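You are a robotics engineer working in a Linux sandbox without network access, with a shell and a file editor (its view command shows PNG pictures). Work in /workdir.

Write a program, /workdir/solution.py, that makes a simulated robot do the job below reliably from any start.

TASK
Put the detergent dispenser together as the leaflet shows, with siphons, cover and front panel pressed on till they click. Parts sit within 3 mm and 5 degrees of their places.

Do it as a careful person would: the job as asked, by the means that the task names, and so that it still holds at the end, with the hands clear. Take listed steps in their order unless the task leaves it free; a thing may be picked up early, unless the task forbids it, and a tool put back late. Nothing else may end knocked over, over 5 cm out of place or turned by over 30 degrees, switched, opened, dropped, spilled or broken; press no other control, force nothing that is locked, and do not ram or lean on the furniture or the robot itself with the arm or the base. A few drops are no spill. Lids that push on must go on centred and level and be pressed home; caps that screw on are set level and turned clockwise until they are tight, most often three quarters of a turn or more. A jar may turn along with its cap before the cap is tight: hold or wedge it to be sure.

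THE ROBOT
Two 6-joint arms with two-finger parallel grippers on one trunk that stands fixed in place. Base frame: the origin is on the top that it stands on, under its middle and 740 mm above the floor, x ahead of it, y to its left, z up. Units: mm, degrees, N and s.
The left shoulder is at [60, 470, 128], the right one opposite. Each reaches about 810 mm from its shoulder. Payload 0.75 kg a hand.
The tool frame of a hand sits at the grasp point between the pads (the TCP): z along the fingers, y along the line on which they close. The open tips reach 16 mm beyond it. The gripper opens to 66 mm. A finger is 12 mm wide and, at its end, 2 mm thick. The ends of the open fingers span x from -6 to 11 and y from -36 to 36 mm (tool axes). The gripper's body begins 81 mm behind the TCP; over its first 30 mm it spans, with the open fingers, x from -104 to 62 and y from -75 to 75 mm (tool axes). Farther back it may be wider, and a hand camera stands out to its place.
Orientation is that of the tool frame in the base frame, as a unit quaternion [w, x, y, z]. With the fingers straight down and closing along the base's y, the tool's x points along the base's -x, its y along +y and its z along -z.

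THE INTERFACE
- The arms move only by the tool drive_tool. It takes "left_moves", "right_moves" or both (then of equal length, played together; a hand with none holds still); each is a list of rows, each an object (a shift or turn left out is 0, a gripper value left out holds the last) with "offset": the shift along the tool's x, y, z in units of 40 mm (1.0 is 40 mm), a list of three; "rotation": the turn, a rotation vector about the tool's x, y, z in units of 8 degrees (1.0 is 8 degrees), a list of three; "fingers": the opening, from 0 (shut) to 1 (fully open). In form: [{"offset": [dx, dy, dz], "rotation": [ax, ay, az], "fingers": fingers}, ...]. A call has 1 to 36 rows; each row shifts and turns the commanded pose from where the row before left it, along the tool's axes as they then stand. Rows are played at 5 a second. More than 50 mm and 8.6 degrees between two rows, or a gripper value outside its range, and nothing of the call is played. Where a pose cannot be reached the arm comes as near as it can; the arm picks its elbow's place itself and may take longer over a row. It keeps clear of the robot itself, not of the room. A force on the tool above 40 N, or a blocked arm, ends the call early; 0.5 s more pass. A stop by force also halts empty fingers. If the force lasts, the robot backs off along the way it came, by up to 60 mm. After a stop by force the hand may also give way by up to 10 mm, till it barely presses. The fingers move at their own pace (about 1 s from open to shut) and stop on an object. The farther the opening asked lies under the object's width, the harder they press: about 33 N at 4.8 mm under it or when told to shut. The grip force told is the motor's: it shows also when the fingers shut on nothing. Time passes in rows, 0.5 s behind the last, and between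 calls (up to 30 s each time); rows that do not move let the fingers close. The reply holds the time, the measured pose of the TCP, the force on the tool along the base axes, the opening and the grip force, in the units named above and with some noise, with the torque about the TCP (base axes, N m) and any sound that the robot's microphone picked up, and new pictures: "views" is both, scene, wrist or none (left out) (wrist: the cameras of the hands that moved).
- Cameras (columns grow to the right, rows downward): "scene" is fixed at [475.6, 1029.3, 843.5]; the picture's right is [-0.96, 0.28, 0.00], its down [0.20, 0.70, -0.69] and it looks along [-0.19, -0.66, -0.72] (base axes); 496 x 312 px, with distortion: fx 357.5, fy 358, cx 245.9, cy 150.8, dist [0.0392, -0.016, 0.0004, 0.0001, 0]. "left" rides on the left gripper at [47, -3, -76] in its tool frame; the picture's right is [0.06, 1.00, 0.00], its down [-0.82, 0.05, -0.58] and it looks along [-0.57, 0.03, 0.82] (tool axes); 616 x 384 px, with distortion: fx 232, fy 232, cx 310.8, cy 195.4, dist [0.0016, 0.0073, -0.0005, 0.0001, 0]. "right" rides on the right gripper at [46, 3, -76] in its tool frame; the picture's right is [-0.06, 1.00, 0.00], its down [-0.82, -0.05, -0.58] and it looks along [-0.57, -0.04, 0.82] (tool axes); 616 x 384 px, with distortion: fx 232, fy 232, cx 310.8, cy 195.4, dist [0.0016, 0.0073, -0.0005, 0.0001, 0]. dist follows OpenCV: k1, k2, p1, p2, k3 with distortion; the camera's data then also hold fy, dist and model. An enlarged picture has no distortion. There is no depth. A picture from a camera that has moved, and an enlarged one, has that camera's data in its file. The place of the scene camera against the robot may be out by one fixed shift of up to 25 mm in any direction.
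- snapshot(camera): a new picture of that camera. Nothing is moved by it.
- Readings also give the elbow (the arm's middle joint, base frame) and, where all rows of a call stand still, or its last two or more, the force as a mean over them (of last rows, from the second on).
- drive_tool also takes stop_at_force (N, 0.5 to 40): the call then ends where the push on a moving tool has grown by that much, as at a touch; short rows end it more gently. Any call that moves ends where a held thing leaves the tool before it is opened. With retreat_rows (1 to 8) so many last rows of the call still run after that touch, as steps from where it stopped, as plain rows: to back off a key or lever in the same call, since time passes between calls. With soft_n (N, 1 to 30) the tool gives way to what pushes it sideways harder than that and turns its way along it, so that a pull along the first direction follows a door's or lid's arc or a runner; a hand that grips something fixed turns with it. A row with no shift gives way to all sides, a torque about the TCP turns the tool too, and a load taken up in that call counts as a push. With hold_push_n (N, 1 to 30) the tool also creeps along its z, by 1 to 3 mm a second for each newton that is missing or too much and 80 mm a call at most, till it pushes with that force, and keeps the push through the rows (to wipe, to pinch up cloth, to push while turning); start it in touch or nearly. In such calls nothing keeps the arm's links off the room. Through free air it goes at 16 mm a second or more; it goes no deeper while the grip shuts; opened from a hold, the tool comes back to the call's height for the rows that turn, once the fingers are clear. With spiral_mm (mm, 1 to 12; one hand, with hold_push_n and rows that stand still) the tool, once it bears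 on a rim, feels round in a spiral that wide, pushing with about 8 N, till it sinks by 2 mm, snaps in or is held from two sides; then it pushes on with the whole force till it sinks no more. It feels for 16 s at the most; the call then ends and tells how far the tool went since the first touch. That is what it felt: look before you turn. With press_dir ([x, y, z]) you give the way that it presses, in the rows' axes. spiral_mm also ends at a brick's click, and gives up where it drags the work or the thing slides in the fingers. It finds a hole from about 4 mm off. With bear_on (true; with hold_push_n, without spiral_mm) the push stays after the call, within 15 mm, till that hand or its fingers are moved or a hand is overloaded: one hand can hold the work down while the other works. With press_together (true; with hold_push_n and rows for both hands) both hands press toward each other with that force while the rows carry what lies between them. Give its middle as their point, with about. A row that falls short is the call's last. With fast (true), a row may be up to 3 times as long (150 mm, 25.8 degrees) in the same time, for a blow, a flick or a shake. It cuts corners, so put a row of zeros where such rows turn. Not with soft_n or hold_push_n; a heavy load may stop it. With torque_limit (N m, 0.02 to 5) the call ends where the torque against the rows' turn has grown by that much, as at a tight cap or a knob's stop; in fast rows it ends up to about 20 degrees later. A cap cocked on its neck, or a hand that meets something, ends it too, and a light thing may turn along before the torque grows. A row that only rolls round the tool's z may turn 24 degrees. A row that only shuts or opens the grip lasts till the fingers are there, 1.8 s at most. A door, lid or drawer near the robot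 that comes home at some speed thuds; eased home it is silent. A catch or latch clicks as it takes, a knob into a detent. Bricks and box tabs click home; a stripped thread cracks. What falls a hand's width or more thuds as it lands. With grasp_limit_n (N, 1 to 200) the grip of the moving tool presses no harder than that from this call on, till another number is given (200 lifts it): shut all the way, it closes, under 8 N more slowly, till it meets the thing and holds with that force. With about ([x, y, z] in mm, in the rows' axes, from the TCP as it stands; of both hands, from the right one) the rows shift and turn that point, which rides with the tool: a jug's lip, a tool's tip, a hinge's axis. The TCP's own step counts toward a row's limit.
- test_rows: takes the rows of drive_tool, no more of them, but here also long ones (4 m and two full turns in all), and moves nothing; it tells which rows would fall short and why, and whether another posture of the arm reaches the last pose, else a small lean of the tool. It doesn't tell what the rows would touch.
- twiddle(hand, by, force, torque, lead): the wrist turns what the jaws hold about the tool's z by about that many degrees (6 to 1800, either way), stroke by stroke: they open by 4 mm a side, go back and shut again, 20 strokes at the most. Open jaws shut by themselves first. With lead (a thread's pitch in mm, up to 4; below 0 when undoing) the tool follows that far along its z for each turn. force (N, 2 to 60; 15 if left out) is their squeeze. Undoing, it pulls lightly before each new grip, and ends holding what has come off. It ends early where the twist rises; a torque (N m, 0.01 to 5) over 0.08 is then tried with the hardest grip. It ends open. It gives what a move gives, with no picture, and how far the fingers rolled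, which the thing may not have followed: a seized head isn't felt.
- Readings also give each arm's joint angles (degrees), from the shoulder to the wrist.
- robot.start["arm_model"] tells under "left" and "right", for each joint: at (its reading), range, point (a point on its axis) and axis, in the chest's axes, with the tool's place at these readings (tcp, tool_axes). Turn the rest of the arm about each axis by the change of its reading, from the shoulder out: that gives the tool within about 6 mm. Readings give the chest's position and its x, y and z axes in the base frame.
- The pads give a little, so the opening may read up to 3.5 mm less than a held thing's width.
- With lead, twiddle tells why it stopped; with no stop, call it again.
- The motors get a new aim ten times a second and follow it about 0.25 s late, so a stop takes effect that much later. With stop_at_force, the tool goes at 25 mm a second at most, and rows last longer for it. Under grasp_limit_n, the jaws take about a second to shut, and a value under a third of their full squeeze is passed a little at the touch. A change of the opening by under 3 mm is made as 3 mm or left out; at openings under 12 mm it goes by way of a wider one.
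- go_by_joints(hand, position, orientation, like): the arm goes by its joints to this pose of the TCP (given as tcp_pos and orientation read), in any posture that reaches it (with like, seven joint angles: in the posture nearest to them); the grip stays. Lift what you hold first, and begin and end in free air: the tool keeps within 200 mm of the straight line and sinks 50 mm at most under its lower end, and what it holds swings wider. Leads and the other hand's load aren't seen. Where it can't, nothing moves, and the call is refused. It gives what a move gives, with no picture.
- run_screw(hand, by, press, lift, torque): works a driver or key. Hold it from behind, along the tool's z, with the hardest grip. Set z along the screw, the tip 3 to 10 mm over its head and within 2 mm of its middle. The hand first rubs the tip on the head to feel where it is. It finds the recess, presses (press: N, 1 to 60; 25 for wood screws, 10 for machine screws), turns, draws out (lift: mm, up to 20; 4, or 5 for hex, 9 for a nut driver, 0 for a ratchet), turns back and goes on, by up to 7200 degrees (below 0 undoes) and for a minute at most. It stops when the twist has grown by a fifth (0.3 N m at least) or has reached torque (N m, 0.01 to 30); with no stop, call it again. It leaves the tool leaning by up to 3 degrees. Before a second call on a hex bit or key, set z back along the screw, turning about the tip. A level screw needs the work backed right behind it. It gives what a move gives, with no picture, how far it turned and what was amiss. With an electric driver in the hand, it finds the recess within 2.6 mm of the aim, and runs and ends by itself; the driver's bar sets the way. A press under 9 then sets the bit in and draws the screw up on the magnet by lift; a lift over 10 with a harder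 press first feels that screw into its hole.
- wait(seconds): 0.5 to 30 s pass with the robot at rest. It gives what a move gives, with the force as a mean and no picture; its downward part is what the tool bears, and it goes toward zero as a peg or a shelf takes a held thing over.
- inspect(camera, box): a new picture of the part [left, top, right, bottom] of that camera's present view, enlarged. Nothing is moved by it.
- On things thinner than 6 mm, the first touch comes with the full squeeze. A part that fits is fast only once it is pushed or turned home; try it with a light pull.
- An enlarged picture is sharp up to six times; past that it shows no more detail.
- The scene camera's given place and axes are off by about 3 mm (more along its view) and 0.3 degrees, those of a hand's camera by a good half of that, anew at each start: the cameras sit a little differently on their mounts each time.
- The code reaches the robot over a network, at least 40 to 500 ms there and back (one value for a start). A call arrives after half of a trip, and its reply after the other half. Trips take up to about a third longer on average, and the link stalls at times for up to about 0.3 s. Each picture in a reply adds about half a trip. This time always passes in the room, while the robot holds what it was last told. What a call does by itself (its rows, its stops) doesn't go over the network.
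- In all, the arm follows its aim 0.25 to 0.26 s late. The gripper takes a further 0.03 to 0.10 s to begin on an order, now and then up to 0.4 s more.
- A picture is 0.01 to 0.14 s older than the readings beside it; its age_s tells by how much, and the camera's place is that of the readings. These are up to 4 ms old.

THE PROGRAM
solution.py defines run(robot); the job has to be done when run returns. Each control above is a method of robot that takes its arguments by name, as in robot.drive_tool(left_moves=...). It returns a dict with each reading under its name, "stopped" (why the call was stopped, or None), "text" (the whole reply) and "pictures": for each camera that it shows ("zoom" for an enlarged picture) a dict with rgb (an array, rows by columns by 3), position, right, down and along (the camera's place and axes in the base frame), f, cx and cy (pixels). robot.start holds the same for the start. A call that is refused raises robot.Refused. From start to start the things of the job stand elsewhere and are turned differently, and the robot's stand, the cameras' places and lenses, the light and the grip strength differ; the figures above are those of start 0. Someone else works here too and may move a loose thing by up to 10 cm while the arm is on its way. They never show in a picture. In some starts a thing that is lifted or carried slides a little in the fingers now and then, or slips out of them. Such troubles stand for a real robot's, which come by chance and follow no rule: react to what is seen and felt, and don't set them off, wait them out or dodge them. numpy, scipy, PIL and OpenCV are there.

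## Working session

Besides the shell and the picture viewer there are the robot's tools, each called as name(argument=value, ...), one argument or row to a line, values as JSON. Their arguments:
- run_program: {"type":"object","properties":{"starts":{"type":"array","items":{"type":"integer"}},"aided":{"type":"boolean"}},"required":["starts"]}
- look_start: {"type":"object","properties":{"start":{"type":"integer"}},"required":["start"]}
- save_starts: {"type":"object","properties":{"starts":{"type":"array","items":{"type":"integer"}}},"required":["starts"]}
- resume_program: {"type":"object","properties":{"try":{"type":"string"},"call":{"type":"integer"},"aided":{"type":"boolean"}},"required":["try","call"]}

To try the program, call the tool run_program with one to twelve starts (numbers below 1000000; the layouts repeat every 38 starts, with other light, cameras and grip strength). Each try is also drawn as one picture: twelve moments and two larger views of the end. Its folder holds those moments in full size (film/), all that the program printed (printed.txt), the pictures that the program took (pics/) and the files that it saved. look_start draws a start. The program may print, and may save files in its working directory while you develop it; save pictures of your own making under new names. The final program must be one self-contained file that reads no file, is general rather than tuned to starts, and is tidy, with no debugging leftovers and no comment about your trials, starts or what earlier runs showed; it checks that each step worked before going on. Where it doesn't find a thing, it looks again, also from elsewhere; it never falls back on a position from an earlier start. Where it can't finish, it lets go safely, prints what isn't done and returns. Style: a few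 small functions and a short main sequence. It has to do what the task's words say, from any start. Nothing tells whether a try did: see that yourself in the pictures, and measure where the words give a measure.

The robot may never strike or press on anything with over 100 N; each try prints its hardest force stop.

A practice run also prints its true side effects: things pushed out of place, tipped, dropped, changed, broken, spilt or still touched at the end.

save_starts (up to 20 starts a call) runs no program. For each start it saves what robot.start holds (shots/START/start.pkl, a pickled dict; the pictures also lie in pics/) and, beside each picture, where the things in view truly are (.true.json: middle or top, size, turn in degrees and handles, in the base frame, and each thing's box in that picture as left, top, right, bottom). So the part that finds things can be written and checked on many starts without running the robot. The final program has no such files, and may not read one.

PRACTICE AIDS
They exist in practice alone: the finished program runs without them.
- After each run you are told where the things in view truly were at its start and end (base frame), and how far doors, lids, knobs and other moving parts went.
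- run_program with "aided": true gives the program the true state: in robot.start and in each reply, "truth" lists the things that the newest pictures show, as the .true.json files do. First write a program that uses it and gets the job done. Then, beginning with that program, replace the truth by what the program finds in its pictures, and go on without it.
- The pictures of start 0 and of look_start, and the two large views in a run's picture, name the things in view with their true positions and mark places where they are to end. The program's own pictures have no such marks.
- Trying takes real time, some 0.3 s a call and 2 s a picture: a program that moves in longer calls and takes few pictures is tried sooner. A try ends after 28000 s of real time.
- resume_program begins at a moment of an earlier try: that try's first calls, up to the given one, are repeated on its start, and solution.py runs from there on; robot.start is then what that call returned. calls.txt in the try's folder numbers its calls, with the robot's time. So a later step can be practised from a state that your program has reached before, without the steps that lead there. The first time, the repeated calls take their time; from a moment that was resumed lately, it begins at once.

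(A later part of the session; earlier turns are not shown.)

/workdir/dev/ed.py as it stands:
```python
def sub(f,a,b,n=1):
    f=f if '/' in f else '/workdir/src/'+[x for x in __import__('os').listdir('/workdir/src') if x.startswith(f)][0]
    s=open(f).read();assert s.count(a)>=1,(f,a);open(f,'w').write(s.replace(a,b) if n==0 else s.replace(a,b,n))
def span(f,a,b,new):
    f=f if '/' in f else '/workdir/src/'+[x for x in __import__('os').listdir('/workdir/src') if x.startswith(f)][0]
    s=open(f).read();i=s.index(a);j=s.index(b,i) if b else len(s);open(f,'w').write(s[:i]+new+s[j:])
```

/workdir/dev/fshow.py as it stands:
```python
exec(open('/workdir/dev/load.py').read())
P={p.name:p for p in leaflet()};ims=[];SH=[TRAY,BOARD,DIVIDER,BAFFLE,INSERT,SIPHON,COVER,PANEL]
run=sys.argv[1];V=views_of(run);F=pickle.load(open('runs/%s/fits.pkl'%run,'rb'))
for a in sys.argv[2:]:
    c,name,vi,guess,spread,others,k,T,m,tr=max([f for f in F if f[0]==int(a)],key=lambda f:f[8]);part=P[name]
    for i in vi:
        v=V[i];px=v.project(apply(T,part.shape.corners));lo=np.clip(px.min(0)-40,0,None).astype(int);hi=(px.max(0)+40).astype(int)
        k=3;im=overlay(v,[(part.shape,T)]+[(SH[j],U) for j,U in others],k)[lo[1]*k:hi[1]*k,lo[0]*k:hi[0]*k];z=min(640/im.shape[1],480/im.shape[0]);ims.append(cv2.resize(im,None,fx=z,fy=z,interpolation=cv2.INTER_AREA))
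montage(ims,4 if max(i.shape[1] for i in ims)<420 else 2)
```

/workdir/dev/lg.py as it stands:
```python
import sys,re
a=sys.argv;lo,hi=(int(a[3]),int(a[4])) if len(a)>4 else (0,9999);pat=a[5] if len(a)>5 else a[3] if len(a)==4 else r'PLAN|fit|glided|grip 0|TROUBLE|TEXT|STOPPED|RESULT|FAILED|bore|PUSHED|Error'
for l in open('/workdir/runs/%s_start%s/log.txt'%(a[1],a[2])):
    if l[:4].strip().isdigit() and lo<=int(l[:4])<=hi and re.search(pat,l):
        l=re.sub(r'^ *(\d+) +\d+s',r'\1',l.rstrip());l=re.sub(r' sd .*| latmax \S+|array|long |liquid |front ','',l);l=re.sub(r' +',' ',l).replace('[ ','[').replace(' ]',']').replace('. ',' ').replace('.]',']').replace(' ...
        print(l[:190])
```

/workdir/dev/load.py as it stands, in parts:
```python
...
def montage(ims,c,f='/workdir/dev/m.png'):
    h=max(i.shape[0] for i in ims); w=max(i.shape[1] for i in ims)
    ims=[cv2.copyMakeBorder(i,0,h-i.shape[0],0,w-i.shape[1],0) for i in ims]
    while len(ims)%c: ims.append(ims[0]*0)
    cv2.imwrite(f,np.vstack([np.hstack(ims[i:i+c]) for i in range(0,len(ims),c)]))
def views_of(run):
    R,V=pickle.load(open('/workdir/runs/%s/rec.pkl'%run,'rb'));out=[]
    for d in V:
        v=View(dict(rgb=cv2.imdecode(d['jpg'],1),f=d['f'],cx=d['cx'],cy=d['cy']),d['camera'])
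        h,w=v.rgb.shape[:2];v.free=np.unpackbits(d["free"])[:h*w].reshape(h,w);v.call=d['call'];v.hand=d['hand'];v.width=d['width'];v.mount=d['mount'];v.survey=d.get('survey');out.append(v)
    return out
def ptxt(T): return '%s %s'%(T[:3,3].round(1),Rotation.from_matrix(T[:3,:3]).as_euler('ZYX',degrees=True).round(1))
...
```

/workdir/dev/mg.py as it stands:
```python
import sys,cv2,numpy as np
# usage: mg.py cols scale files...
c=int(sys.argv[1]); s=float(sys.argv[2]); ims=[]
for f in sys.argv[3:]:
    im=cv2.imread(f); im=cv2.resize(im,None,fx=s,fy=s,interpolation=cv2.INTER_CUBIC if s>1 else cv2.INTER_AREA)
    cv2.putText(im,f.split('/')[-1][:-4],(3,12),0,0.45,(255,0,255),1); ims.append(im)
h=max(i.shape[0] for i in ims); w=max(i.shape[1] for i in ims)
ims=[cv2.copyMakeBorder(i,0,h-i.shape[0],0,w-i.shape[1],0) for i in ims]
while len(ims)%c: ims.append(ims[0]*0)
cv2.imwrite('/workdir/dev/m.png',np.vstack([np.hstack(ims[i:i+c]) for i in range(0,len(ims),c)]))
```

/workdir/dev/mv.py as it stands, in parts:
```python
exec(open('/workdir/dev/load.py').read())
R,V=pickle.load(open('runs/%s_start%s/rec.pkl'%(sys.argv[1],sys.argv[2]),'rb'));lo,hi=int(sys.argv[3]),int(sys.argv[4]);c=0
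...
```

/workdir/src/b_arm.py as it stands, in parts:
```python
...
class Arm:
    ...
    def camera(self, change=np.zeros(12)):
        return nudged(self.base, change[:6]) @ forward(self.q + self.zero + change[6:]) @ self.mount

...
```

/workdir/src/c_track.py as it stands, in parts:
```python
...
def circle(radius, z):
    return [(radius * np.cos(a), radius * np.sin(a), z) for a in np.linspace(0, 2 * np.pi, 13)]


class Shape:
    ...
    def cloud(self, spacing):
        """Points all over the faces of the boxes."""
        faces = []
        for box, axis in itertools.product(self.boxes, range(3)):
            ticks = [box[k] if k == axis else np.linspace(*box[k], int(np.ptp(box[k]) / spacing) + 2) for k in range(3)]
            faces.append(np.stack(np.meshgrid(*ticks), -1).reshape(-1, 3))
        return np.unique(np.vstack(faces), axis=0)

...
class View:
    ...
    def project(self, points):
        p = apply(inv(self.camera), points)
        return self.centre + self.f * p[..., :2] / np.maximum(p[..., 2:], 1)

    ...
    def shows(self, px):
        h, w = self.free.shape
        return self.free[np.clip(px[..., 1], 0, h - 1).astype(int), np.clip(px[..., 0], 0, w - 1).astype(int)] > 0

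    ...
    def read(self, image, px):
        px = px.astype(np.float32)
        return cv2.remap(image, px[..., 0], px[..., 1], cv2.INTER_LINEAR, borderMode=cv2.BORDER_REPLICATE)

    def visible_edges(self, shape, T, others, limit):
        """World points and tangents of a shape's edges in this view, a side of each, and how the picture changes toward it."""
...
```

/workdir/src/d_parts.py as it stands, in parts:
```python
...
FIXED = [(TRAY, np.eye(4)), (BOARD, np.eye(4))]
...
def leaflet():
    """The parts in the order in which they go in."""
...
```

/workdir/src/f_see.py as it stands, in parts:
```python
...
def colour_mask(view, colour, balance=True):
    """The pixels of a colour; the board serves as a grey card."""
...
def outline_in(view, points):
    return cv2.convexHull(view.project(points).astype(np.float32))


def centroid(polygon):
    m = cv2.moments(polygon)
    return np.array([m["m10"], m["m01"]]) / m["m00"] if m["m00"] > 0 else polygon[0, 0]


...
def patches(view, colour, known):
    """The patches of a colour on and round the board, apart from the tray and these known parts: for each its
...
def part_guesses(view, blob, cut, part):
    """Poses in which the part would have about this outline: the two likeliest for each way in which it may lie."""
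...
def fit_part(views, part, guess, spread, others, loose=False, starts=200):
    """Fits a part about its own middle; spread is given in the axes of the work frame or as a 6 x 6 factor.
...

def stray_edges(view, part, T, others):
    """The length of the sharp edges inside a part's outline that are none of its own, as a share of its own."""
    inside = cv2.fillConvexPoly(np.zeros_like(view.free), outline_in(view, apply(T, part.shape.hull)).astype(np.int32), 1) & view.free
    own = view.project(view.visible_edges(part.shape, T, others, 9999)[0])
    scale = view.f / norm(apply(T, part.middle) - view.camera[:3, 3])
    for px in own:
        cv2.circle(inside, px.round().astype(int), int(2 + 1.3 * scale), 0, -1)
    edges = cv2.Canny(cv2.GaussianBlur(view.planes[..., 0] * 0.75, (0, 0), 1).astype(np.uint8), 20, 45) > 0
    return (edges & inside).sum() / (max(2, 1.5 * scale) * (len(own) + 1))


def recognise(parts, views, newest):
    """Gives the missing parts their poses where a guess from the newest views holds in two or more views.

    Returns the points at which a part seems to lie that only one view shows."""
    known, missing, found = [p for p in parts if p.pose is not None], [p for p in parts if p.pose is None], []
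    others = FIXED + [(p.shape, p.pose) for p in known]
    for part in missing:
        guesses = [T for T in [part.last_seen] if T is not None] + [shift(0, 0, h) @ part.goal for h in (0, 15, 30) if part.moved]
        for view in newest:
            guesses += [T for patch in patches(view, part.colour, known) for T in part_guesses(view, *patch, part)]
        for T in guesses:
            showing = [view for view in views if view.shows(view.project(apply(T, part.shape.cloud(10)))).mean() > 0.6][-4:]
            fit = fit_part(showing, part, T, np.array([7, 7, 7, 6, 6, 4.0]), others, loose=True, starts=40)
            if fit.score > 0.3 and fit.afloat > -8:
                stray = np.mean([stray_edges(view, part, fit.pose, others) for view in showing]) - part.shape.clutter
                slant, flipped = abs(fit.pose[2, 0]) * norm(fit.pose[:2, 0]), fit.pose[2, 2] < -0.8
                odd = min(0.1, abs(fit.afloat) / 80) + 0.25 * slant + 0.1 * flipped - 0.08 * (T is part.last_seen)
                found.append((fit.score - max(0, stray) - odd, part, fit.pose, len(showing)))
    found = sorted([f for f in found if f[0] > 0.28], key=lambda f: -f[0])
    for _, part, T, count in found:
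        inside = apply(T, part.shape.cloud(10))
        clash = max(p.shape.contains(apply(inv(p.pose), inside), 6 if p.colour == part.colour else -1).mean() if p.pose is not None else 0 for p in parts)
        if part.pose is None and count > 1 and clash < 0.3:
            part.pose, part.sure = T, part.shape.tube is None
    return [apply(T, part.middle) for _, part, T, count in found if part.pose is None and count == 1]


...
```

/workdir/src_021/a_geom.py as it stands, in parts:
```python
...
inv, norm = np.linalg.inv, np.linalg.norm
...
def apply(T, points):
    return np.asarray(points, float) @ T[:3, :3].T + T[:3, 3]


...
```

run_program(
  starts=[77,63,65,58,47,49,50,52],
  aided=true,
)

```text
start 77: the program ran to its end; ended at 1122 s after 662 calls; force stops 0; side effects: none; picture: runs/023_start77/film.png
truly, at the start (base frame, mm): long divider middle [466.0, 362.0, 28.0], turned 135.0 degrees; liquid baffle middle [465.0, 331.0, 38.0], turned -45.0 degrees; softener insert middle [283.0, 42.0, 31.0], turned -135.0 degrees; bleach insert middle [197.0, 98.0, 31.0], turned -40.0 degrees; softener siphon middle [185.0, 204.0, 19.0], turned 158.0 degrees; bleach siphon middle [129.0, 132.0, 19.0], turned -147.0 degrees; insert cover middle [148.0, 14.0, 24.0], turned -135.0 degrees; front panel middle [625.0, 469.0, 22.0], turned 136.0 degrees; detergent dispenser middle [356.0, 224.0, 37.0], turned -135.0 degrees; grey work board middle [343.0, 237.0, 12.0], turned -135.0 degrees
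truly, at the end (base frame, mm): long divider middle [356.0, 213.0, 39.0], turned -45.0 degrees; liquid baffle middle [389.0, 245.0, 42.0], turned 46.0 degrees; softener insert middle [299.0, 217.0, 35.0], turned -135.0 degrees; bleach insert middle [362.0, 153.0, 35.0], turned -135.0 degrees; softener siphon middle [299.0, 217.0, 37.0], turned 144.0 degrees; bleach siphon middle [362.0, 153.0, 37.0], turned 128.0 degrees; insert cover middle [329.0, 186.0, 71.0], turned 45.0 degrees; front panel middle [280.0, 300.0, 48.0], turned -135.0 degrees; detergent dispenser middle [357.0, 223.0, 37.0], turned -135.0 degrees; grey work board middle [343.0, 237.0, 12.0], turned -135.0 degrees; dispenser leaflet middle [546.0, 53.0, 133.0], turned -133.0 degrees
The dispenser is put together.

start 63: the program ran to its end; ended at 1212 s after 598 calls; force stops 0; side effects: none; picture: runs/023_start63/film.png
truly, at the start (base frame, mm): long divider middle [491.0, 346.0, 22.0], turned -45.0 degrees; liquid baffle middle [465.0, 331.0, 38.0], turned -45.0 degrees; softener insert middle [283.0, 42.0, 31.0], turned -135.0 degrees; bleach insert middle [219.0, 106.0, 31.0], turned -135.0 degrees; softener siphon middle [157.0, 180.0, 19.0], turned 114.0 degrees; bleach siphon middle [131.0, 152.0, 29.0], turned -135.0 degrees; insert cover middle [148.0, 14.0, 24.0], turned -135.0 degrees; front panel middle [609.0, 471.0, 25.0], turned 120.0 degrees; detergent dispenser middle [356.0, 224.0, 37.0], turned -135.0 degrees; grey work board middle [343.0, 237.0, 12.0], turned -135.0 degrees
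truly, at the end (base frame, mm): long divider middle [356.0, 213.0, 39.0], turned 135.0 degrees; liquid baffle middle [389.0, 245.0, 42.0], turned -135.0 degrees; softener insert middle [299.0, 217.0, 35.0], turned 45.0 degrees; bleach insert middle [361.0, 152.0, 35.0], turned 45.0 degrees; bleach siphon middle [361.0, 152.0, 37.0], turned -70.0 degrees; insert cover middle [329.0, 186.0, 71.0], turned 45.0 degrees; front panel middle [280.0, 300.0, 48.0], turned -135.0 degrees; detergent dispenser middle [357.0, 223.0, 37.0], turned -135.0 degrees; grey work board middle [343.0, 237.0, 12.0], turned -135.0 degrees; dispenser leaflet middle [496.0, 1.0, 133.0], turned -138.0 degrees
The dispenser is put together.

start 65: the program ran to its end; ended at 481 s after 152 calls; force stops 0; side effects: none; picture: runs/023_start65/film.png
truly, at the start (base frame, mm): long divider middle [405.0, 324.0, 29.0], turned 135.0 degrees; liquid baffle middle [467.0, 332.0, 38.0], turned -45.0 degrees; softener insert middle [342.0, 56.0, 31.0], turned 136.0 degrees; bleach insert middle [192.0, 115.0, 31.0], turned -167.0 degrees; softener siphon middle [173.0, 194.0, 29.0], turned -135.0 degrees; bleach siphon middle [131.0, 152.0, 29.0], turned -135.0 degrees; insert cover middle [148.0, 14.0, 24.0], turned -135.0 degrees; front panel middle [598.0, 475.0, 25.0], turned -40.0 degrees; detergent dispenser middle [356.0, 224.0, 37.0], turned -135.0 degrees; grey work board middle [343.0, 237.0, 12.0], turned -135.0 degrees
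truly, at the end (base frame, mm): long divider middle [405.0, 324.0, 29.0], turned 135.0 degrees; liquid baffle middle [467.0, 332.0, 38.0], turned -45.0 degrees; softener insert middle [342.0, 56.0, 31.0], turned 136.0 degrees; bleach insert middle [192.0, 115.0, 31.0], turned -167.0 degrees; softener siphon middle [173.0, 194.0, 29.0], turned -135.0 degrees; bleach siphon middle [131.0, 152.0, 29.0], turned -135.0 degrees; insert cover middle [148.0, 14.0, 24.0], turned -135.0 degrees; front panel middle [598.0, 475.0, 25.0], turned -40.0 degrees; detergent dispenser middle [356.0, 224.0, 37.0], turned -135.0 degrees; grey work board middle [343.0, 237.0, 12.0], turned -135.0 degrees; dispenser leaflet middle [592.0, 79.0, 133.0], turned -134.0 degrees
Not done: long divider, liquid baffle, bleach insert, softener insert, bleach siphon, softener siphon, cover, front panel

start 58: the program ran to its end; ended at 1217 s after 625 calls; force stops 0; side effects: none; picture: runs/023_start58/film.png
truly, at the start (base frame, mm): long divider middle [447.0, 386.0, 21.0], turned 139.0 degrees; liquid baffle middle [465.0, 331.0, 38.0], turned -45.0 degrees; softener insert middle [274.0, 55.0, 31.0], turned -117.0 degrees; bleach insert middle [209.0, 137.0, 31.0], turned -21.0 degrees; softener siphon middle [173.0, 194.0, 29.0], turned -135.0 degrees; bleach siphon middle [131.0, 152.0, 29.0], turned -135.0 degrees; insert cover middle [148.0, 14.0, 24.0], turned -135.0 degrees; front panel middle [555.0, 432.0, 25.0], turned -32.0 degrees; detergent dispenser middle [356.0, 224.0, 37.0], turned -135.0 degrees; grey work board middle [343.0, 237.0, 12.0], turned -135.0 degrees
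truly, at the end (base frame, mm): long divider middle [355.0, 213.0, 39.0], turned -45.0 degrees; liquid baffle middle [388.0, 245.0, 42.0], turned -136.0 degrees; softener insert middle [298.0, 217.0, 35.0], turned 45.0 degrees; bleach insert middle [361.0, 154.0, 35.0], turned -135.0 degrees; bleach siphon middle [361.0, 154.0, 37.0], turned 158.0 degrees; insert cover middle [328.0, 186.0, 71.0], turned 45.0 degrees; front panel middle [280.0, 300.0, 48.0], turned -135.0 degrees; detergent dispenser middle [356.0, 223.0, 37.0], turned -135.0 degrees; grey work board middle [343.0, 237.0, 12.0], turned -135.0 degrees; dispenser leaflet middle [563.0, 56.0, 133.0], turned -133.0 degrees
softener siphon: the softener siphon isn't where it was expected; looking again
The dispenser is put together.

start 47: the program ran to its end; ended at 1318 s after 699 calls; force stops 0; side effects: none; picture: runs/023_start47/film.png
truly, at the start (base frame, mm): long divider middle [516.0, 382.0, 35.0], turned -45.0 degrees; liquid baffle middle [467.0, 332.0, 38.0], turned -45.0 degrees; softener insert middle [283.0, 42.0, 31.0], turned -135.0 degrees; bleach insert middle [215.0, 150.0, 31.0], turned -103.0 degrees; softener siphon middle [173.0, 194.0, 29.0], turned -135.0 degrees; bleach siphon middle [131.0, 152.0, 29.0], turned -135.0 degrees; insert cover middle [148.0, 14.0, 24.0], turned -135.0 degrees; front panel middle [568.0, 434.0, 47.0], turned 135.0 degrees; detergent dispenser middle [356.0, 224.0, 37.0], turned -135.0 degrees; grey work board middle [343.0, 237.0, 12.0], turned -135.0 degrees; dispenser leaflet middle [558.0, 72.0, 133.0], turned -133.0 degrees
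truly, at the end (base frame, mm): long divider middle [356.0, 212.0, 39.0], turned -45.0 degrees; liquid baffle middle [389.0, 245.0, 42.0], turned 45.0 degrees; softener insert middle [299.0, 217.0, 35.0], turned -135.0 degrees; bleach insert middle [362.0, 154.0, 35.0], turned -135.0 degrees; softener siphon middle [299.0, 217.0, 37.0], turned 118.0 degrees; bleach siphon middle [362.0, 154.0, 37.0], turned 161.0 degrees; insert cover middle [329.0, 186.0, 71.0], turned 45.0 degrees; front panel middle [280.0, 300.0, 48.0], turned -135.0 degrees; detergent dispenser middle [357.0, 223.0, 37.0], turned -135.0 degrees; grey work board middle [343.0, 237.0, 12.0], turned -135.0 degrees; dispenser leaflet middle [558.0, 72.0, 133.0], turned -133.0 degrees
bleach siphon: the bleach siphon isn't where it was expected; looking again
front panel: the front panel does not go in; looking again
The dispenser is put together.

start 49: the program ran to its end; ended at 856 s after 484 calls; force stops 0; side effects: none; picture: runs/023_start49/film.png
truly, at the start (base frame, mm): long divider middle [516.0, 382.0, 35.0], turned -45.0 degrees; liquid baffle middle [467.0, 332.0, 38.0], turned -45.0 degrees; softener insert middle [319.0, 57.0, 31.0], turned 135.0 degrees; bleach insert middle [219.0, 106.0, 31.0], turned -135.0 degrees; softener siphon middle [180.0, 178.0, 19.0], turned -88.0 degrees; bleach siphon middle [131.0, 152.0, 29.0], turned -135.0 degrees; insert cover middle [148.0, 14.0, 24.0], turned -135.0 degrees; front panel middle [560.0, 420.0, 25.0], turned -54.0 degrees; detergent dispenser middle [356.0, 224.0, 37.0], turned -135.0 degrees; grey work board middle [343.0, 237.0, 12.0], turned -135.0 degrees
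truly, at the end (base frame, mm): long divider middle [356.0, 213.0, 39.0], turned -45.0 degrees; liquid baffle middle [389.0, 245.0, 42.0], turned -135.0 degrees; softener insert middle [298.0, 216.0, 35.0], turned -135.0 degrees; bleach insert middle [362.0, 153.0, 35.0], turned 45.0 degrees; softener siphon middle [298.0, 216.0, 37.0], turned 151.0 degrees; bleach siphon middle [362.0, 153.0, 37.0], turned -107.0 degrees; insert cover middle [329.0, 186.0, 71.0], turned -135.0 degrees; front panel middle [280.0, 300.0, 48.0], turned -135.0 degrees; detergent dispenser middle [357.0, 223.0, 37.0], turned -135.0 degrees; grey work board middle [343.0, 237.0, 12.0], turned -135.0 degrees; dispenser leaflet middle [541.0, 65.0, 133.0], turned -135.0 degrees
The dispenser is put together.

start 50: the program ran to its end; ended at 961 s after 582 calls; force stops 0; side effects: none; picture: runs/023_start50/film.png
truly, at the start (base frame, mm): long divider middle [516.0, 382.0, 35.0], turned -45.0 degrees; liquid baffle middle [467.0, 332.0, 38.0], turned -45.0 degrees; softener insert middle [309.0, 47.0, 31.0], turned 135.0 degrees; bleach insert middle [207.0, 84.0, 31.0], turned -39.0 degrees; softener siphon middle [173.0, 194.0, 29.0], turned -135.0 degrees; bleach siphon middle [153.0, 150.0, 19.0], turned -45.0 degrees; insert cover middle [148.0, 14.0, 24.0], turned -135.0 degrees; front panel middle [579.0, 458.0, 25.0], turned -58.0 degrees; detergent dispenser middle [356.0, 224.0, 37.0], turned -135.0 degrees; grey work board middle [343.0, 237.0, 12.0], turned -135.0 degrees
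truly, at the end (base frame, mm): long divider middle [356.0, 213.0, 39.0], turned -45.0 degrees; liquid baffle middle [388.0, 245.0, 42.0], turned -135.0 degrees; softener insert middle [298.0, 217.0, 35.0], turned -135.0 degrees; bleach insert middle [363.0, 154.0, 35.0], turned -135.0 degrees; softener siphon middle [298.0, 217.0, 37.0], turned -50.0 degrees; bleach siphon middle [363.0, 154.0, 37.0], turned -25.0 degrees; insert cover middle [329.0, 186.0, 71.0], turned 45.0 degrees; front panel middle [279.0, 300.0, 48.0], turned -135.0 degrees; detergent dispenser middle [357.0, 223.0, 37.0], turned -135.0 degrees; grey work board middle [343.0, 237.0, 12.0], turned -135.0 degrees; dispenser leaflet middle [572.0, 69.0, 133.0], turned -136.0 degrees
The dispenser is put together.

start 52: the program ran to its end; ended at 747 s after 454 calls; force stops 0; side effects: none; picture: runs/023_start52/film.png
truly, at the start (base frame, mm): long divider middle [516.0, 382.0, 35.0], turned -45.0 degrees; liquid baffle middle [467.0, 332.0, 38.0], turned -45.0 degrees; softener insert middle [283.0, 42.0, 31.0], turned -135.0 degrees; bleach insert middle [227.0, 131.0, 31.0], turned -27.0 degrees; softener siphon middle [173.0, 194.0, 29.0], turned -135.0 degrees; bleach siphon middle [131.0, 152.0, 29.0], turned -135.0 degrees; insert cover middle [148.0, 14.0, 24.0], turned -135.0 degrees; front panel middle [591.0, 464.0, 25.0], turned -23.0 degrees; detergent dispenser middle [356.0, 224.0, 37.0], turned -135.0 degrees; grey work board middle [343.0, 237.0, 12.0], turned -135.0 degrees
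truly, at the end (base frame, mm): long divider middle [356.0, 213.0, 39.0], turned -45.0 degrees; liquid baffle middle [389.0, 246.0, 42.0], turned 45.0 degrees; softener insert middle [298.0, 217.0, 35.0], turned -135.0 degrees; bleach insert middle [362.0, 153.0, 35.0], turned -135.0 degrees; softener siphon middle [298.0, 217.0, 37.0], turned -59.0 degrees; bleach siphon middle [362.0, 153.0, 37.0], turned -79.0 degrees; insert cover middle [329.0, 186.0, 71.0], turned 45.0 degrees; front panel middle [280.0, 300.0, 48.0], turned -135.0 degrees; detergent dispenser middle [357.0, 223.0, 37.0], turned -135.0 degrees; grey work board middle [343.0, 237.0, 12.0], turned -135.0 degrees; dispenser leaflet middle [526.0, 48.0, 133.0], turned -135.0 degrees
The dispenser is put together.
```

```bash
cd /workdir; cp -r src src_023; for s in 77 63 58 47 49 50 52; do echo == $s; python3 dev/lg.py 023 $s 'TROUBLE|STOPPED|PUSHED|FAILED|RESULT softener siphon' | uniq | cut -c1-130 | head -12; done; python3 dev/lg.py 023 65 'FOUND|recog' | head -12; ls runs/023_start65/*search* | head -30
```

```text
== 77
454 RESULT softener siphon True [-0.28 0.14 0.55 -0.42 -0.2 0] True (([45.3, -42 , 37]), 144.0, 0, [19.0, 54.0])
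== 63
428 RESULT softener siphon True [-0.59 0.54 0.49 -0.24 -0.12 0] True (([46 , -42.7, 37]), -159.0, 0, [19.0, 54.0])
== 58
84 PUSHED: not entered
99 PUSHED: not entered
372 TROUBLE the softener siphon isn't where it was expected
452 RESULT softener siphon True [-0.26 0.68 0.83 -0.26 -0.24 -0] True (([46 , -42.7, 37]), 68.0, 0, [19.0, 54.0])
== 47
242 TROUBLE the bleach siphon isn't where it was expected
384 RESULT softener siphon True [0.08 1.38 0.72 -0.21 -0.4 -0] True (([46 , -42.7, 37]), 118.0, 0, [19.0, 54.0])
554 PUSHED: not entered
619 TROUBLE the panel does not go in
== 49
353 RESULT softener siphon True [0.29 0.48 0.78 -0.32 -0.22 -0] True (([47.4, -42.7, 37]), 152.0, 0, [19.0, 54.0])
== 50
413 RESULT softener siphon True [-0.42 1.75 0.66 -0.3 -0.36 0] True (([45.3, -43.4, 37]), -50.0, 0, [19.0, 54.0])
== 52
317 RESULT softener siphon True [0.67 0.95 0.5 -0.27 -0.13 -0] True (([46 , -42.7, 37]), -59.0, 0, [19.0, 54.0])
10 recognise hints [] ['divider', 'baffle', 'panel']
16 recognise hints [] ['divider']
23 recognise hints [] ['divider']
30 recognise hints [] ['divider']
39 recognise hints [] ['divider']
47 recognise hints [] ['divider']
55 recognise hints [] ['divider']
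63 recognise hints [] ['divider']
69 recognise hints [] ['divider']
76 recognise hints [] ['divider']
76 FOUND divider -- truth (([-105.4, -42.7, 29]), 135.0, 56, [9.0, 49.0])
76 FOUND baffle [-155.9 -5.1 11.7] [89.9 0 0.5] mid [-155.7 -5.1 38.7] truth (([-154.9, -4.5, 38]), -45.0, 0, [11.0, 65.0])
runs/023_start65/v0076_search_0.jpg
runs/023_start65/v0076_search_1.jpg
runs/023_start65/v0076_search_10.jpg
runs/023_start65/v0076_search_11.jpg
runs/023_start65/v0076_search_12.jpg
runs/023_start65/v0076_search_13.jpg
runs/023_start65/v0076_search_14.jpg
runs/023_start65/v0076_search_15.jpg
runs/023_start65/v0076_search_16.jpg
runs/023_start65/v0076_search_17.jpg
runs/023_start65/v0076_search_18.jpg
runs/023_start65/v0076_search_19.jpg
runs/023_start65/v0076_search_2.jpg
runs/023_start65/v0076_search_3.jpg
runs/023_start65/v0076_search_4.jpg
runs/023_start65/v0076_search_5.jpg
runs/023_start65/v0076_search_6.jpg
runs/023_start65/v0076_search_7.jpg
runs/023_start65/v0076_search_8.jpg
runs/023_start65/v0076_search_9.jpg
runs/023_start65/v0151_search_0.jpg
runs/023_start65/v0151_search_1.jpg
runs/023_start65/v0151_search_10.jpg
runs/023_start65/v0151_search_11.jpg
runs/023_start65/v0151_search_12.jpg
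runs/023_start65/v0151_search_13.jpg
runs/023_start65/v0151_search_14.jpg
runs/023_start65/v0151_search_15.jpg
runs/023_start65/v0151_search_16.jpg
runs/023_start65/v0151_search_17.jpg
```

```bash
cd /workdir; python3 dev/lg.py 023 47 470 699 | cut -c1-170; python3 dev/mg.py 2 1 $(ls -v runs/023_start65/*search* | sed -n 3,6p)
```

```text
472 fit panel m0.39 n586 [-1.7 -118.3 60.9] [0.2 2.3 0.7] step [-1.4 -1.6 1.7 -0.8 1.1 0] err [-0.2 -3.2 5.9]
480 glided left 0.6 off [0.1 -0.6 0.6 -0.1 -0.1 0.1] w15.4 17.0:3 11.5:2 7.6:2 3.7:2 0.6:3
484 fit panel m0.41 n503 [1.7 -112.7 36.9] [0.2 -0.3 2.1] step [0.4 0.3 -0.1 0.7 0.1 -0.1] err [0.8 -2 6.8]
490 glided left 12.9 off [0 -0.8 12.9 -0.1 0 0.1] w15.4 24.5:-1 21.6:4 17.6:4 14.3:5 12.8:14 12.9:1
493 fit panel m0.49 n587 [0.4 -111.4 55.7] [0.4 -1.4 1.4] step [1.1 1.4 -3.7 1.6 -1.7 0.4] err [0.9 -1 0.7]
496 fit panel m0.50 n594 [-0.2 -116.6 54.6] [0 0.7 -0.8] step [-0.3 0.7 0.7 0.9 0.4 0.2] err [0.3 -2 0.6]
505 glided left -0.7 off [0 -0.2 -0.7 0.1 0 0.3] w15.4 15.3:3 11.6:3 7.0:2 2.9:3 -0.7:2
509 fit panel m0.47 n499 [-0.8 -113.9 35.8] [-0.4 0.2 -0.5] step [-0.7 -0.3 -2.5 -0.4 0.9 -0.2] err [0 -1.6 -0.2]
513 glided left 23.8 off [-0.5 0.1 23.8 0.2 0 0.1] w15.4 27.6:0 24.0:5 23.8:18 23.8:2
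516 fit panel m0.46 n594 [-1 -116.5 58.6] [-0.6 0.9 -0.4] step [-0.6 0.3 -4 -0.1 0.1 -0.3] err [-0.5 -2.1 -0.4]
519 fit panel m0.41 n606 [0.1 -116.4 55.5] [-0.2 0.1 0.4] step [-0.1 0.4 -1.6 -0.4 0.2 -0.2] err [0.1 -2.6 -0.5]
526 glided left -0.7 off [0.6 0.7 -0.7 -0.1 -0.2 0.2] w15.4 15.5:3 11.0:3 6.3:3 3.2:0 -0.7:2
530 fit panel m0.41 n523 [-0.4 -113.4 37] [0.2 -0.1 1] step [-0.1 1.1 -1.3 0 0.3 -0.2] err [-0.5 -1.4 -1.1]
535 glided left 24.1 off [-0.7 0.7 24.1 0.4 0.1 0] w15.4 27.3:1 25.6:8 25.0:9 24.1:13 24.1:2
538 fit panel m0.46 n595 [2.5 -115.1 60.6] [0.2 -1.9 -1] step [1.9 0.3 2.8 0 -1.5 -0.5] err [-0.1 -1.8 -0.4]
541 fit panel m0.41 n590 [-0.6 -117.4 62.6] [0.3 0.9 -0] step [-0.4 -1.1 5.9 -0.4 1.1 -0.2] err [-0.7 -4 6.6]
550 glided left -0.0 off [-0.1 0.2 0 0 -0.1 0] w15.4 15.7:2 11.2:3 7.4:3 2.4:3 -0.0:3
554 fit panel m0.46 n468 [3.2 -112.1 30.4] [0 -1.4 0.2] step [1.5 1.6 -1.8 1.6 -0.8 -0.2] err [1.6 -0.3 1.4]
554 PUSHED: not entered
557 fit panel m0.54 n592 [0 -114.2 59.1] [0 -0.6 0.3] step [0.8 -0.3 -1.8 0.1 -1.2 -0.1] err [0.3 -1 1.1]
560 fit panel m0.48 n603 [0.4 -115.8 54] [-0.2 0 0.5] step [-0.1 0 -2.6 0 -0.1 -0.4] err [0.4 -2.1 -0]
568 glided left 0.2 off [0.4 0.2 0.2 -0.3 0 -0.2] w15.4 16.4:2 11.4:3 7.8:3 3.5:2 0.2:2
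572 fit panel m0.49 n502 [-1.3 -113.2 37] [-0.1 0 -0.2] step [0 -0.4 0.2 -0.3 0.1 -0.4] err [0.1 -1.8 0]
577 glided left 23.3 off [-0.3 0.4 23.3 0.2 0.1 0] w15.4 25.5:3 24.5:9 23.3:10 23.3:13 23.3:-1
580 fit panel m0.52 n602 [3.1 -115.4 56] [0.3 -1.3 -0.3] step [1.6 0 -2.9 0.4 -1.1 -0.1] err [0.9 -1.1 1]
583 fit panel m0.52 n605 [-1.4 -116.6 56.2] [-0.1 0.2 -0.4] step [0.1 -0.2 0.1 0.1 0.2 -0.1] err [0.1 -0.9 0.2]
590 glided left 0.9 off [0.3 0.9 0.9 0.1 -0.1 0.4] w15.4 15.2:2 11.6:3 7.8:3 4.1:3 0.9:2
594 fit panel m0.49 n526 [1.8 -115.2 35.8] [0.4 -0.1 0.1] step [0.2 -0.5 -0.5 -0.1 -0.3 -0.1] err [0.3 -1.2 -0.2]
598 glided left 21.8 off [0.5 1 21.8 0.1 -0.1 -0] w15.4 24.8:0 22.7:7 21.9:13 21.8:0
601 fit panel m0.40 n592 [-3.6 -117.7 65.9] [0.3 2.3 -0.1] step [-2.5 -1.7 2.9 -0.9 2.7 0.1] err [-0.8 -3.5 6.9]
604 fit panel m0.42 n603 [2.5 -114.1 53.4] [0 -2.1 1.5] step [1.2 0.3 -2.3 0.6 -1.7 0] err [-0.3 -2.4 4.3]
612 glided left 0.0 off [-0.6 0.1 0 -0.1 0 0.4] w15.4 14.4:3 10.0:1 6.5:2 2.9:3 0.0:2
616 fit panel m0.49 n494 [-0.5 -114.1 31.8] [-0.2 0.8 -2.1] step [0 -0.6 -1.2 -0.2 1.1 -0] err [0 -1.5 0.8]
619 glided left 22.6 off [-0.4 -1 22.6 0 0.2 0.2] w15.4 22.8:1 22.6:15 22.6:-2
619 TROUBLE the panel does not go in
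626 glided left 14.8 off [-1.2 0 14.8 0.1 0.1 0] w15.4 15.4:4 14.8:7 14.7:11 14.8:-1
647 PLAN panel grip 1 [-187.6 -99.6 75.7] [29.5 -0.2 -179.4] to [0 -113.6 11.4] [0 0 0] True q [-7 9 109 -1 64 -81] [-36 -7 129 0 60 -81]
651 fit panel m0.71 n286 [-189 -92.8 15] [29.6 -2.4 -1.2] step [2.6 -0.5 3.2 -0.4 -2.8 -0] err [0.3 -0.5 4]
657 glided left 0.9 off [-0.3 0.1 0.9 0.1 0 -0.1] w25.9 12.3:3 6.3:3 0.9:4
658 grip 0 -> 15.4
662 fit panel m0.53 n579 [-3.2 -116.4 56.5] [0.2 2.6 0.8] step [-2 1.2 -2.7 0.7 2.1 -0] err [1.3 -1.4 0.5]
668 fit panel m0.58 n578 [-1.6 -116.9 56.3] [-0.2 0.3 -0.2] step [0 0.6 0.3 0.2 0.1 0] err [0 -1.3 0.3]
675 glided left -0.3 off [-0.4 0.4 -0.3 -0.1 0 -0.1] w15.4 16.1:3 13.3:3 9.8:3 6.0:3 1.1:3 -0.3:-0
679 fit panel m0.56 n496 [0.4 -114.9 36.5] [0 0.4 -0.1] step [-0.1 0.6 -0.5 0.2 0.2 -0] err [0 -1.5 0.5]
687 glided left 6.0 off [0.3 -0.1 6 0.5 0.1 -0] w15.4 22.3:3 16.9:3 13.2:3 9.9:3 6.7:5 5.7:16 6.0:1
692 TEXT heard: snap
693 glided left 9.0 off [0.3 -0.4 9 0.2 -0.1 0.1] w15.4 10.0:3 9.8:13 9.8:16 9.6:20 9.0:21 9.0:0
698 fit panel m0.59 n548 [0.1 -114.7 11.5] [0 0 -0.4] step [-0.3 -1 -1 -0.6 0.1 -0.1] err [0.1 -1.7 -0.5]
698 fit panel m0.59 n547 [0.1 -114.7 11.5] [0 0 -0.4] step [0.1 -1.1 0.1 -0.4 0 -0] err [0.1 -1.7 -0.5]
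698 RESULT panel True [0.09 -0.82 0.07 -0.41 0.04 -0.05] True (([0 , -114.1, 48]), -135.0, 0, [12.0, 84.0])
```

View /workdir/dev/m.png

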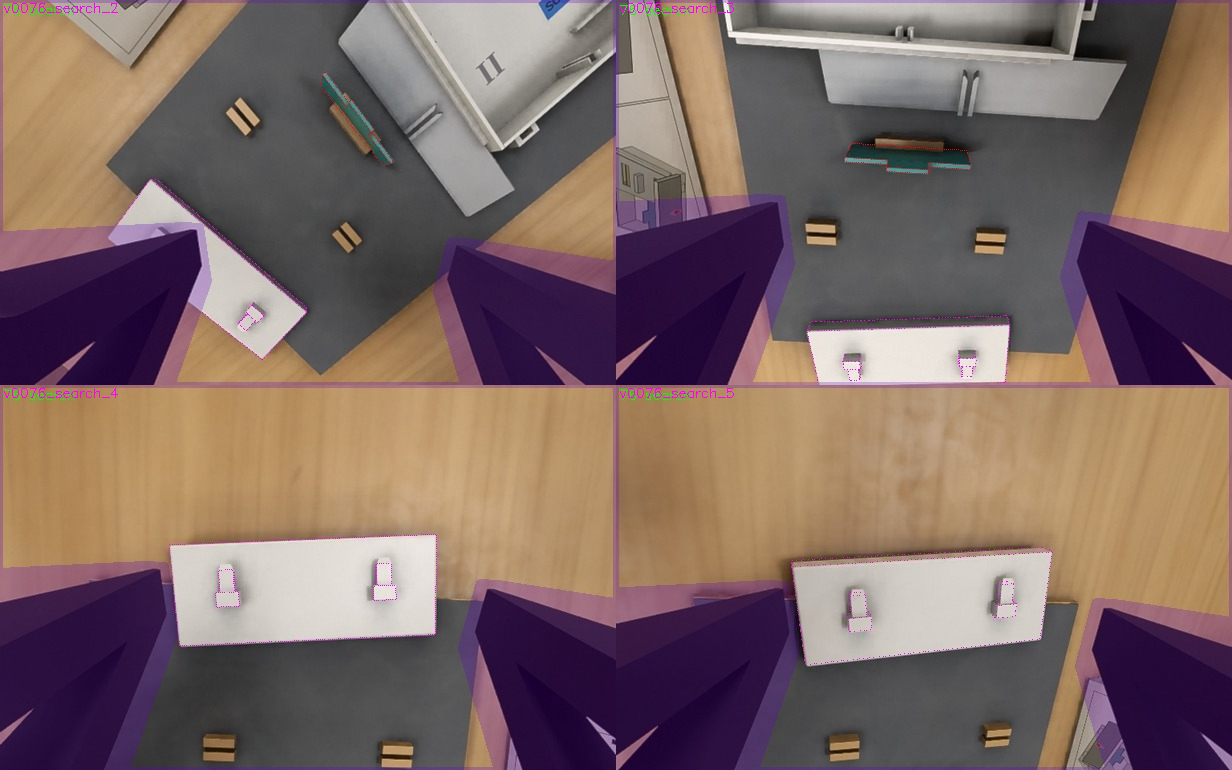

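```bash
cd /workdir; cat > dev/t31.py <<'EOF'
exec(open('/workdir/dev/load.py').read())
run,name=sys.argv[1],sys.argv[2];ks=list(map(int,sys.argv[3:]))
V=[v for v in views_of(run) if v.survey];P=leaflet();part=[p for p in P if name in p.name][0];ims=[]
for k in ks:
    view=V[k];im=view.rgb[...,::-1].copy();m=colour_mask(view,part.colour);im[m>0]=im[m>0]*.6+np.array([0,100,0])
    for blob,cut in patches(view,part.colour,[]):
        cv2.polylines(im,[blob.astype(np.int32)],True,(0,0,255))
        for c in blob[cut,0]: cv2.circle(im,c.astype(int),3,(255,0,0))
        G=part_guesses(view,blob,cut,part);print(k,centroid(blob).round(),cv2.contourArea(blob),len(G))
        for T in G:
            showing=[v for v in V[:max(ks)+1] if v.shows(v.project(apply(T,part.shape.cloud(10)))).mean()>.6][-4:]
            f=fit_part(showing,part,T,np.array([7,7,7,6,6,4.]),FIXED,loose=True,starts=40)
            print('   ',ptxt(T),'->',ptxt(f.pose),'%.2f af%.1f'%(f.score,f.afloat),np.round([stray_edges(v,part,f.pose,FIXED) for v in showing],2))
    ims.append(im)
montage(ims,2)
EOF
python3 dev/t31.py 023_start65 divider 2 3
```

```text
2 [244. 298.] 7067.0 8
    [-359.5   -8.7   71.3] [107.9  28.  108.2] -> [-358.8   -6.3   58.3] [97.5 22.7 95.6] 0.12 af7.6 [0.25]
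    [-308.    -0.4   78.5] [-68.9 -33.9  60.8] -> [-308.    -0.4   78.5] [-68.9 -33.9  60.8] -1.20 af12.0 []
    [-308.9   -4.8   60. ] [-79.8 -26.2  43.7] -> [-310.4   -2.8   49.7] [-79.  -21.   50.6] 0.23 af3.7 [0.24 0.36]
    [-316.7   -4.4   39.8] [-79.4 -16.2  67.5] -> [-315.8   -4.7   26.2] [-84.4  -0.2  58.6] 0.32 af10.0 [0.26 0.31]
    [-317.9   -3.2   47.4] [-75.1 -21.1  61.5] -> [-304.9   -2.9   41. ] [-72.4 -15.9  64.7] 0.34 af4.8 [0.26]
    [-322.7  -10.2   22.3] [-83.5  -2.8  56.1] -> [-315.9   -5.1   25.9] [-84.5  -0.2  56.1] 0.32 af10.0 [0.25 0.31]
    [-301.7    0.5   85. ] [101.9  29.6 -42. ] -> [-297.4   11.2  103.9] [100.9  19.9 -56.1] 0.41 af58.4 [0.38]
    [-304.2    8.9   97.7] [-73.  -24.6  50.3] -> [-304.2    8.9   97.7] [-73.  -24.6  50.3] -1.20 af45.0 []
2 [156. 208.] 1957.0 0
2 [424. 113.] 12331.5 8
    [-76.5 -44.9  22.2] [-90.9  -1.5  94.6] -> [-85.9 -43.4  42.3] [-90.1  -0.4 124.8] 0.66 af3.1 [0.47 0.86]
    [-125.1  -44.6   23.9] [89.7  0.  90. ] -> [-129.4  -43.1   30.2] [90.  -0.5 89.4] 0.42 af11.3 [0.39 0.99]
    [-124.9  -43.3   16.4] [90.  0. 60.] -> [-125.2  -43.4   15.9] [90.   0.1 54.9] 0.69 af0.1 [0.46 0.58]
    [-126.3  -39.3   28.4] [88.4  0.  60. ] -> [-125.2  -43.4   15.9] [90.   0.1 54.9] 0.69 af0.1 [0.46 0.58]
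    [-123.2  -44.3   13.2] [91.6  0.  35. ] -> [-125.2  -43.4   15.9] [90.   0.2 54.8] 0.69 af0.1 [0.46 0.58]
    [-123.3  -36.9   25.9] [85.7  8.1 35.6] -> [-125.2  -43.4   15.9] [90.   0.2 54.8] 0.69 af0.1 [0.46 0.58]
    [-119.1  -44.1   16.8] [91.4  0.  12.5] -> [-124.7  -41.2   14.2] [89.9 -0.6 10.5] 0.32 af5.0 [0.16 0.  ]
    [-124.5  -37.9   48.5] [-95.3 -19.2 -11.1] -> [-135.6  -26.6   60.6] [-89.9  -0.8 -33.8] 0.24 af47.0 [0.34 0.06]
3 [295. 353.] 10580.5 8
    [-356.4  -13.8   46.2] [102.2  10.3 103.5] -> [-361.4  -17.5   36.1] [ 95.7   0.4 101.3] 0.39 af9.5 [0.21 0.25]
    [-308.8   -8.5   38.4] [-80.3  -8.1  64.9] -> [-314.4  -13.3   26.8] [-84.3  -0.4  74.5] 0.33 af8.9 [0.29 0.27]
    [-322.3  -10.7   16.4] [-85.1   0.   60. ] -> [-315.9   -4.9   26. ] [-84.5  -0.1  58. ] 0.32 af9.9 [0.26 0.31]
    [-315.9   -9.6   25.6] [-81.5  -7.7  55.6] -> [-315.9   -5.    25.9] [-84.4  -0.2  56.3] 0.32 af9.9 [0.25 0.31]
    [-324.6  -10.5   13.2] [-84.4  -0.   35. ] -> [-316.6   -6.9   25.3] [-84.4  -0.4  35.1] 0.22 af12.0 [0.22 0.31]
    [-295.6  -19.2   51.9] [-101.9   24.1   46.8] -> [-298.4  -21.2   48. ] [-104.3   24.4   52.6] 0.25 af-5.9 [0.51 0.32]
    [-324.   -11.7   15.1] [-86.    2.   16.3] -> [-316.6   -6.9   26.1] [-84.4  -0.1  21. ] 0.22 af14.0 [0.13 0.28]
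    [-309.   -15.3   37.5] [-95.9  15.4  20.5] -> [-307.9  -18.8   37.1] [-96.8  16.   18.5] 0.12 af-3.1 [0.4 0.3]
3 [353.  83.] 16360.5 8
    [-127.1  -43.3   18.9] [88.  -3.  84.8] -> [-125.2  -43.4   15.9] [89.9  0.1 55. ] 0.69 af0.1 [0.46 0.58]
    [-78.4 -43.8  18.9] [-92.6   0.   90. ] -> [-81.8 -44.   35.5] [-90.3   0.9 114.2] 0.43 af1.2 [0.49 0.77]
    [-125.   -42.3   15.3] [90.2 -0.1 50.8] -> [-125.2  -43.4   15.9] [90.   0.2 54.8] 0.69 af0.1 [0.46 0.58]
    [-121.5  -38.4   28.8] [87.5 -2.5 56.1] -> [-125.2  -43.4   15.9] [90.   0.1 54.9] 0.69 af0.1 [0.46 0.58]
    [-86.7 -42.9  12.7] [-89.1  -0.2  31.2] -> [-89.3 -44.4  16.1] [-89.1  -4.   40.5] 0.19 af-4.4 [0.07 0.71]
    [-116.3  -38.2   25.2] [87.1  0.  35. ] -> [-125.2  -43.4   15.9] [90.   0.1 54.8] 0.69 af0.1 [0.46 0.58]
    [-97.3 -42.7  14.3] [-89.8   1.6   6.9] -> [-87.8 -44.8  14.5] [-90.    0.3  -4.7] 0.38 af4.0 [1.09 0.48]
    [-85.  -39.6  31.4] [ 93.8 -11.4 -30.4] -> [-87.2 -42.6  36. ] [ 90.6   3.5 -37.5] 0.21 af17.8 [0.15 0.81]
```

View /workdir/dev/m.png

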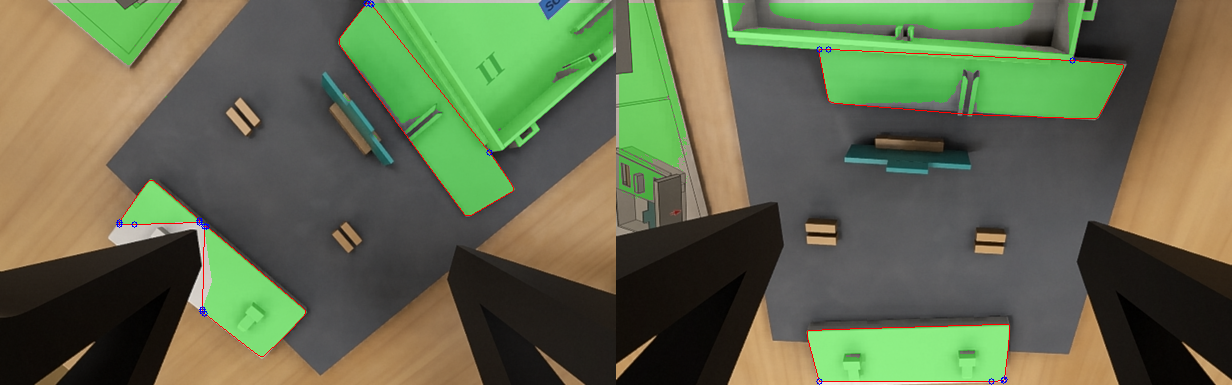

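```bash
cd /workdir; cat > dev/x2.py <<'EOF'
exec(open('/workdir/dev/ed.py').read())
span('f_','def stray_edges','def recognise','''def stray_edges(view, part, T, others):
    """The length of the sharp edges inside a part's outline that nothing known explains, as a share of its own."""
    inside = cv2.fillConvexPoly(np.zeros_like(view.free), outline_in(view, apply(T, part.shape.hull)).astype(np.int32), 1) & view.free
    own = view.visible_edges(part.shape, T, others, 9999)[0]
    scale = view.f / norm(apply(T, part.middle) - view.camera[:3, 3])
    for px in view.project(np.vstack([own] + [view.visible_edges(*other, [(part.shape, T)], 9999)[0] for other in others])):
        cv2.circle(inside, px.round().astype(int), int(2 + 1.3 * scale), 0, -1)
    edges = cv2.Canny(cv2.GaussianBlur(view.planes[..., 0] * 0.75, (0, 0), 1).astype(np.uint8), 20, 45) > 0
    return (edges & inside).sum() / (max(2, 1.5 * scale) * (len(own) + 1))


''')
EOF
python3 dev/x2.py; python3 dev/t31.py 023_start65 divider 2 3 | grep -- "-125.2" | head -2; python3 dev/fshow.py 023_start47 509 472
```

```text
    [-124.9  -43.3   16.4] [90.  0. 60.] -> [-125.2  -43.4   15.9] [90.   0.1 54.9] 0.69 af0.1 [0.11 0.  ]
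    [-126.3  -39.3   28.4] [88.4  0.  60. ] -> [-125.2  -43.4   15.9] [90.   0.1 54.9] 0.69 af0.1 [0.11 0.  ]
```

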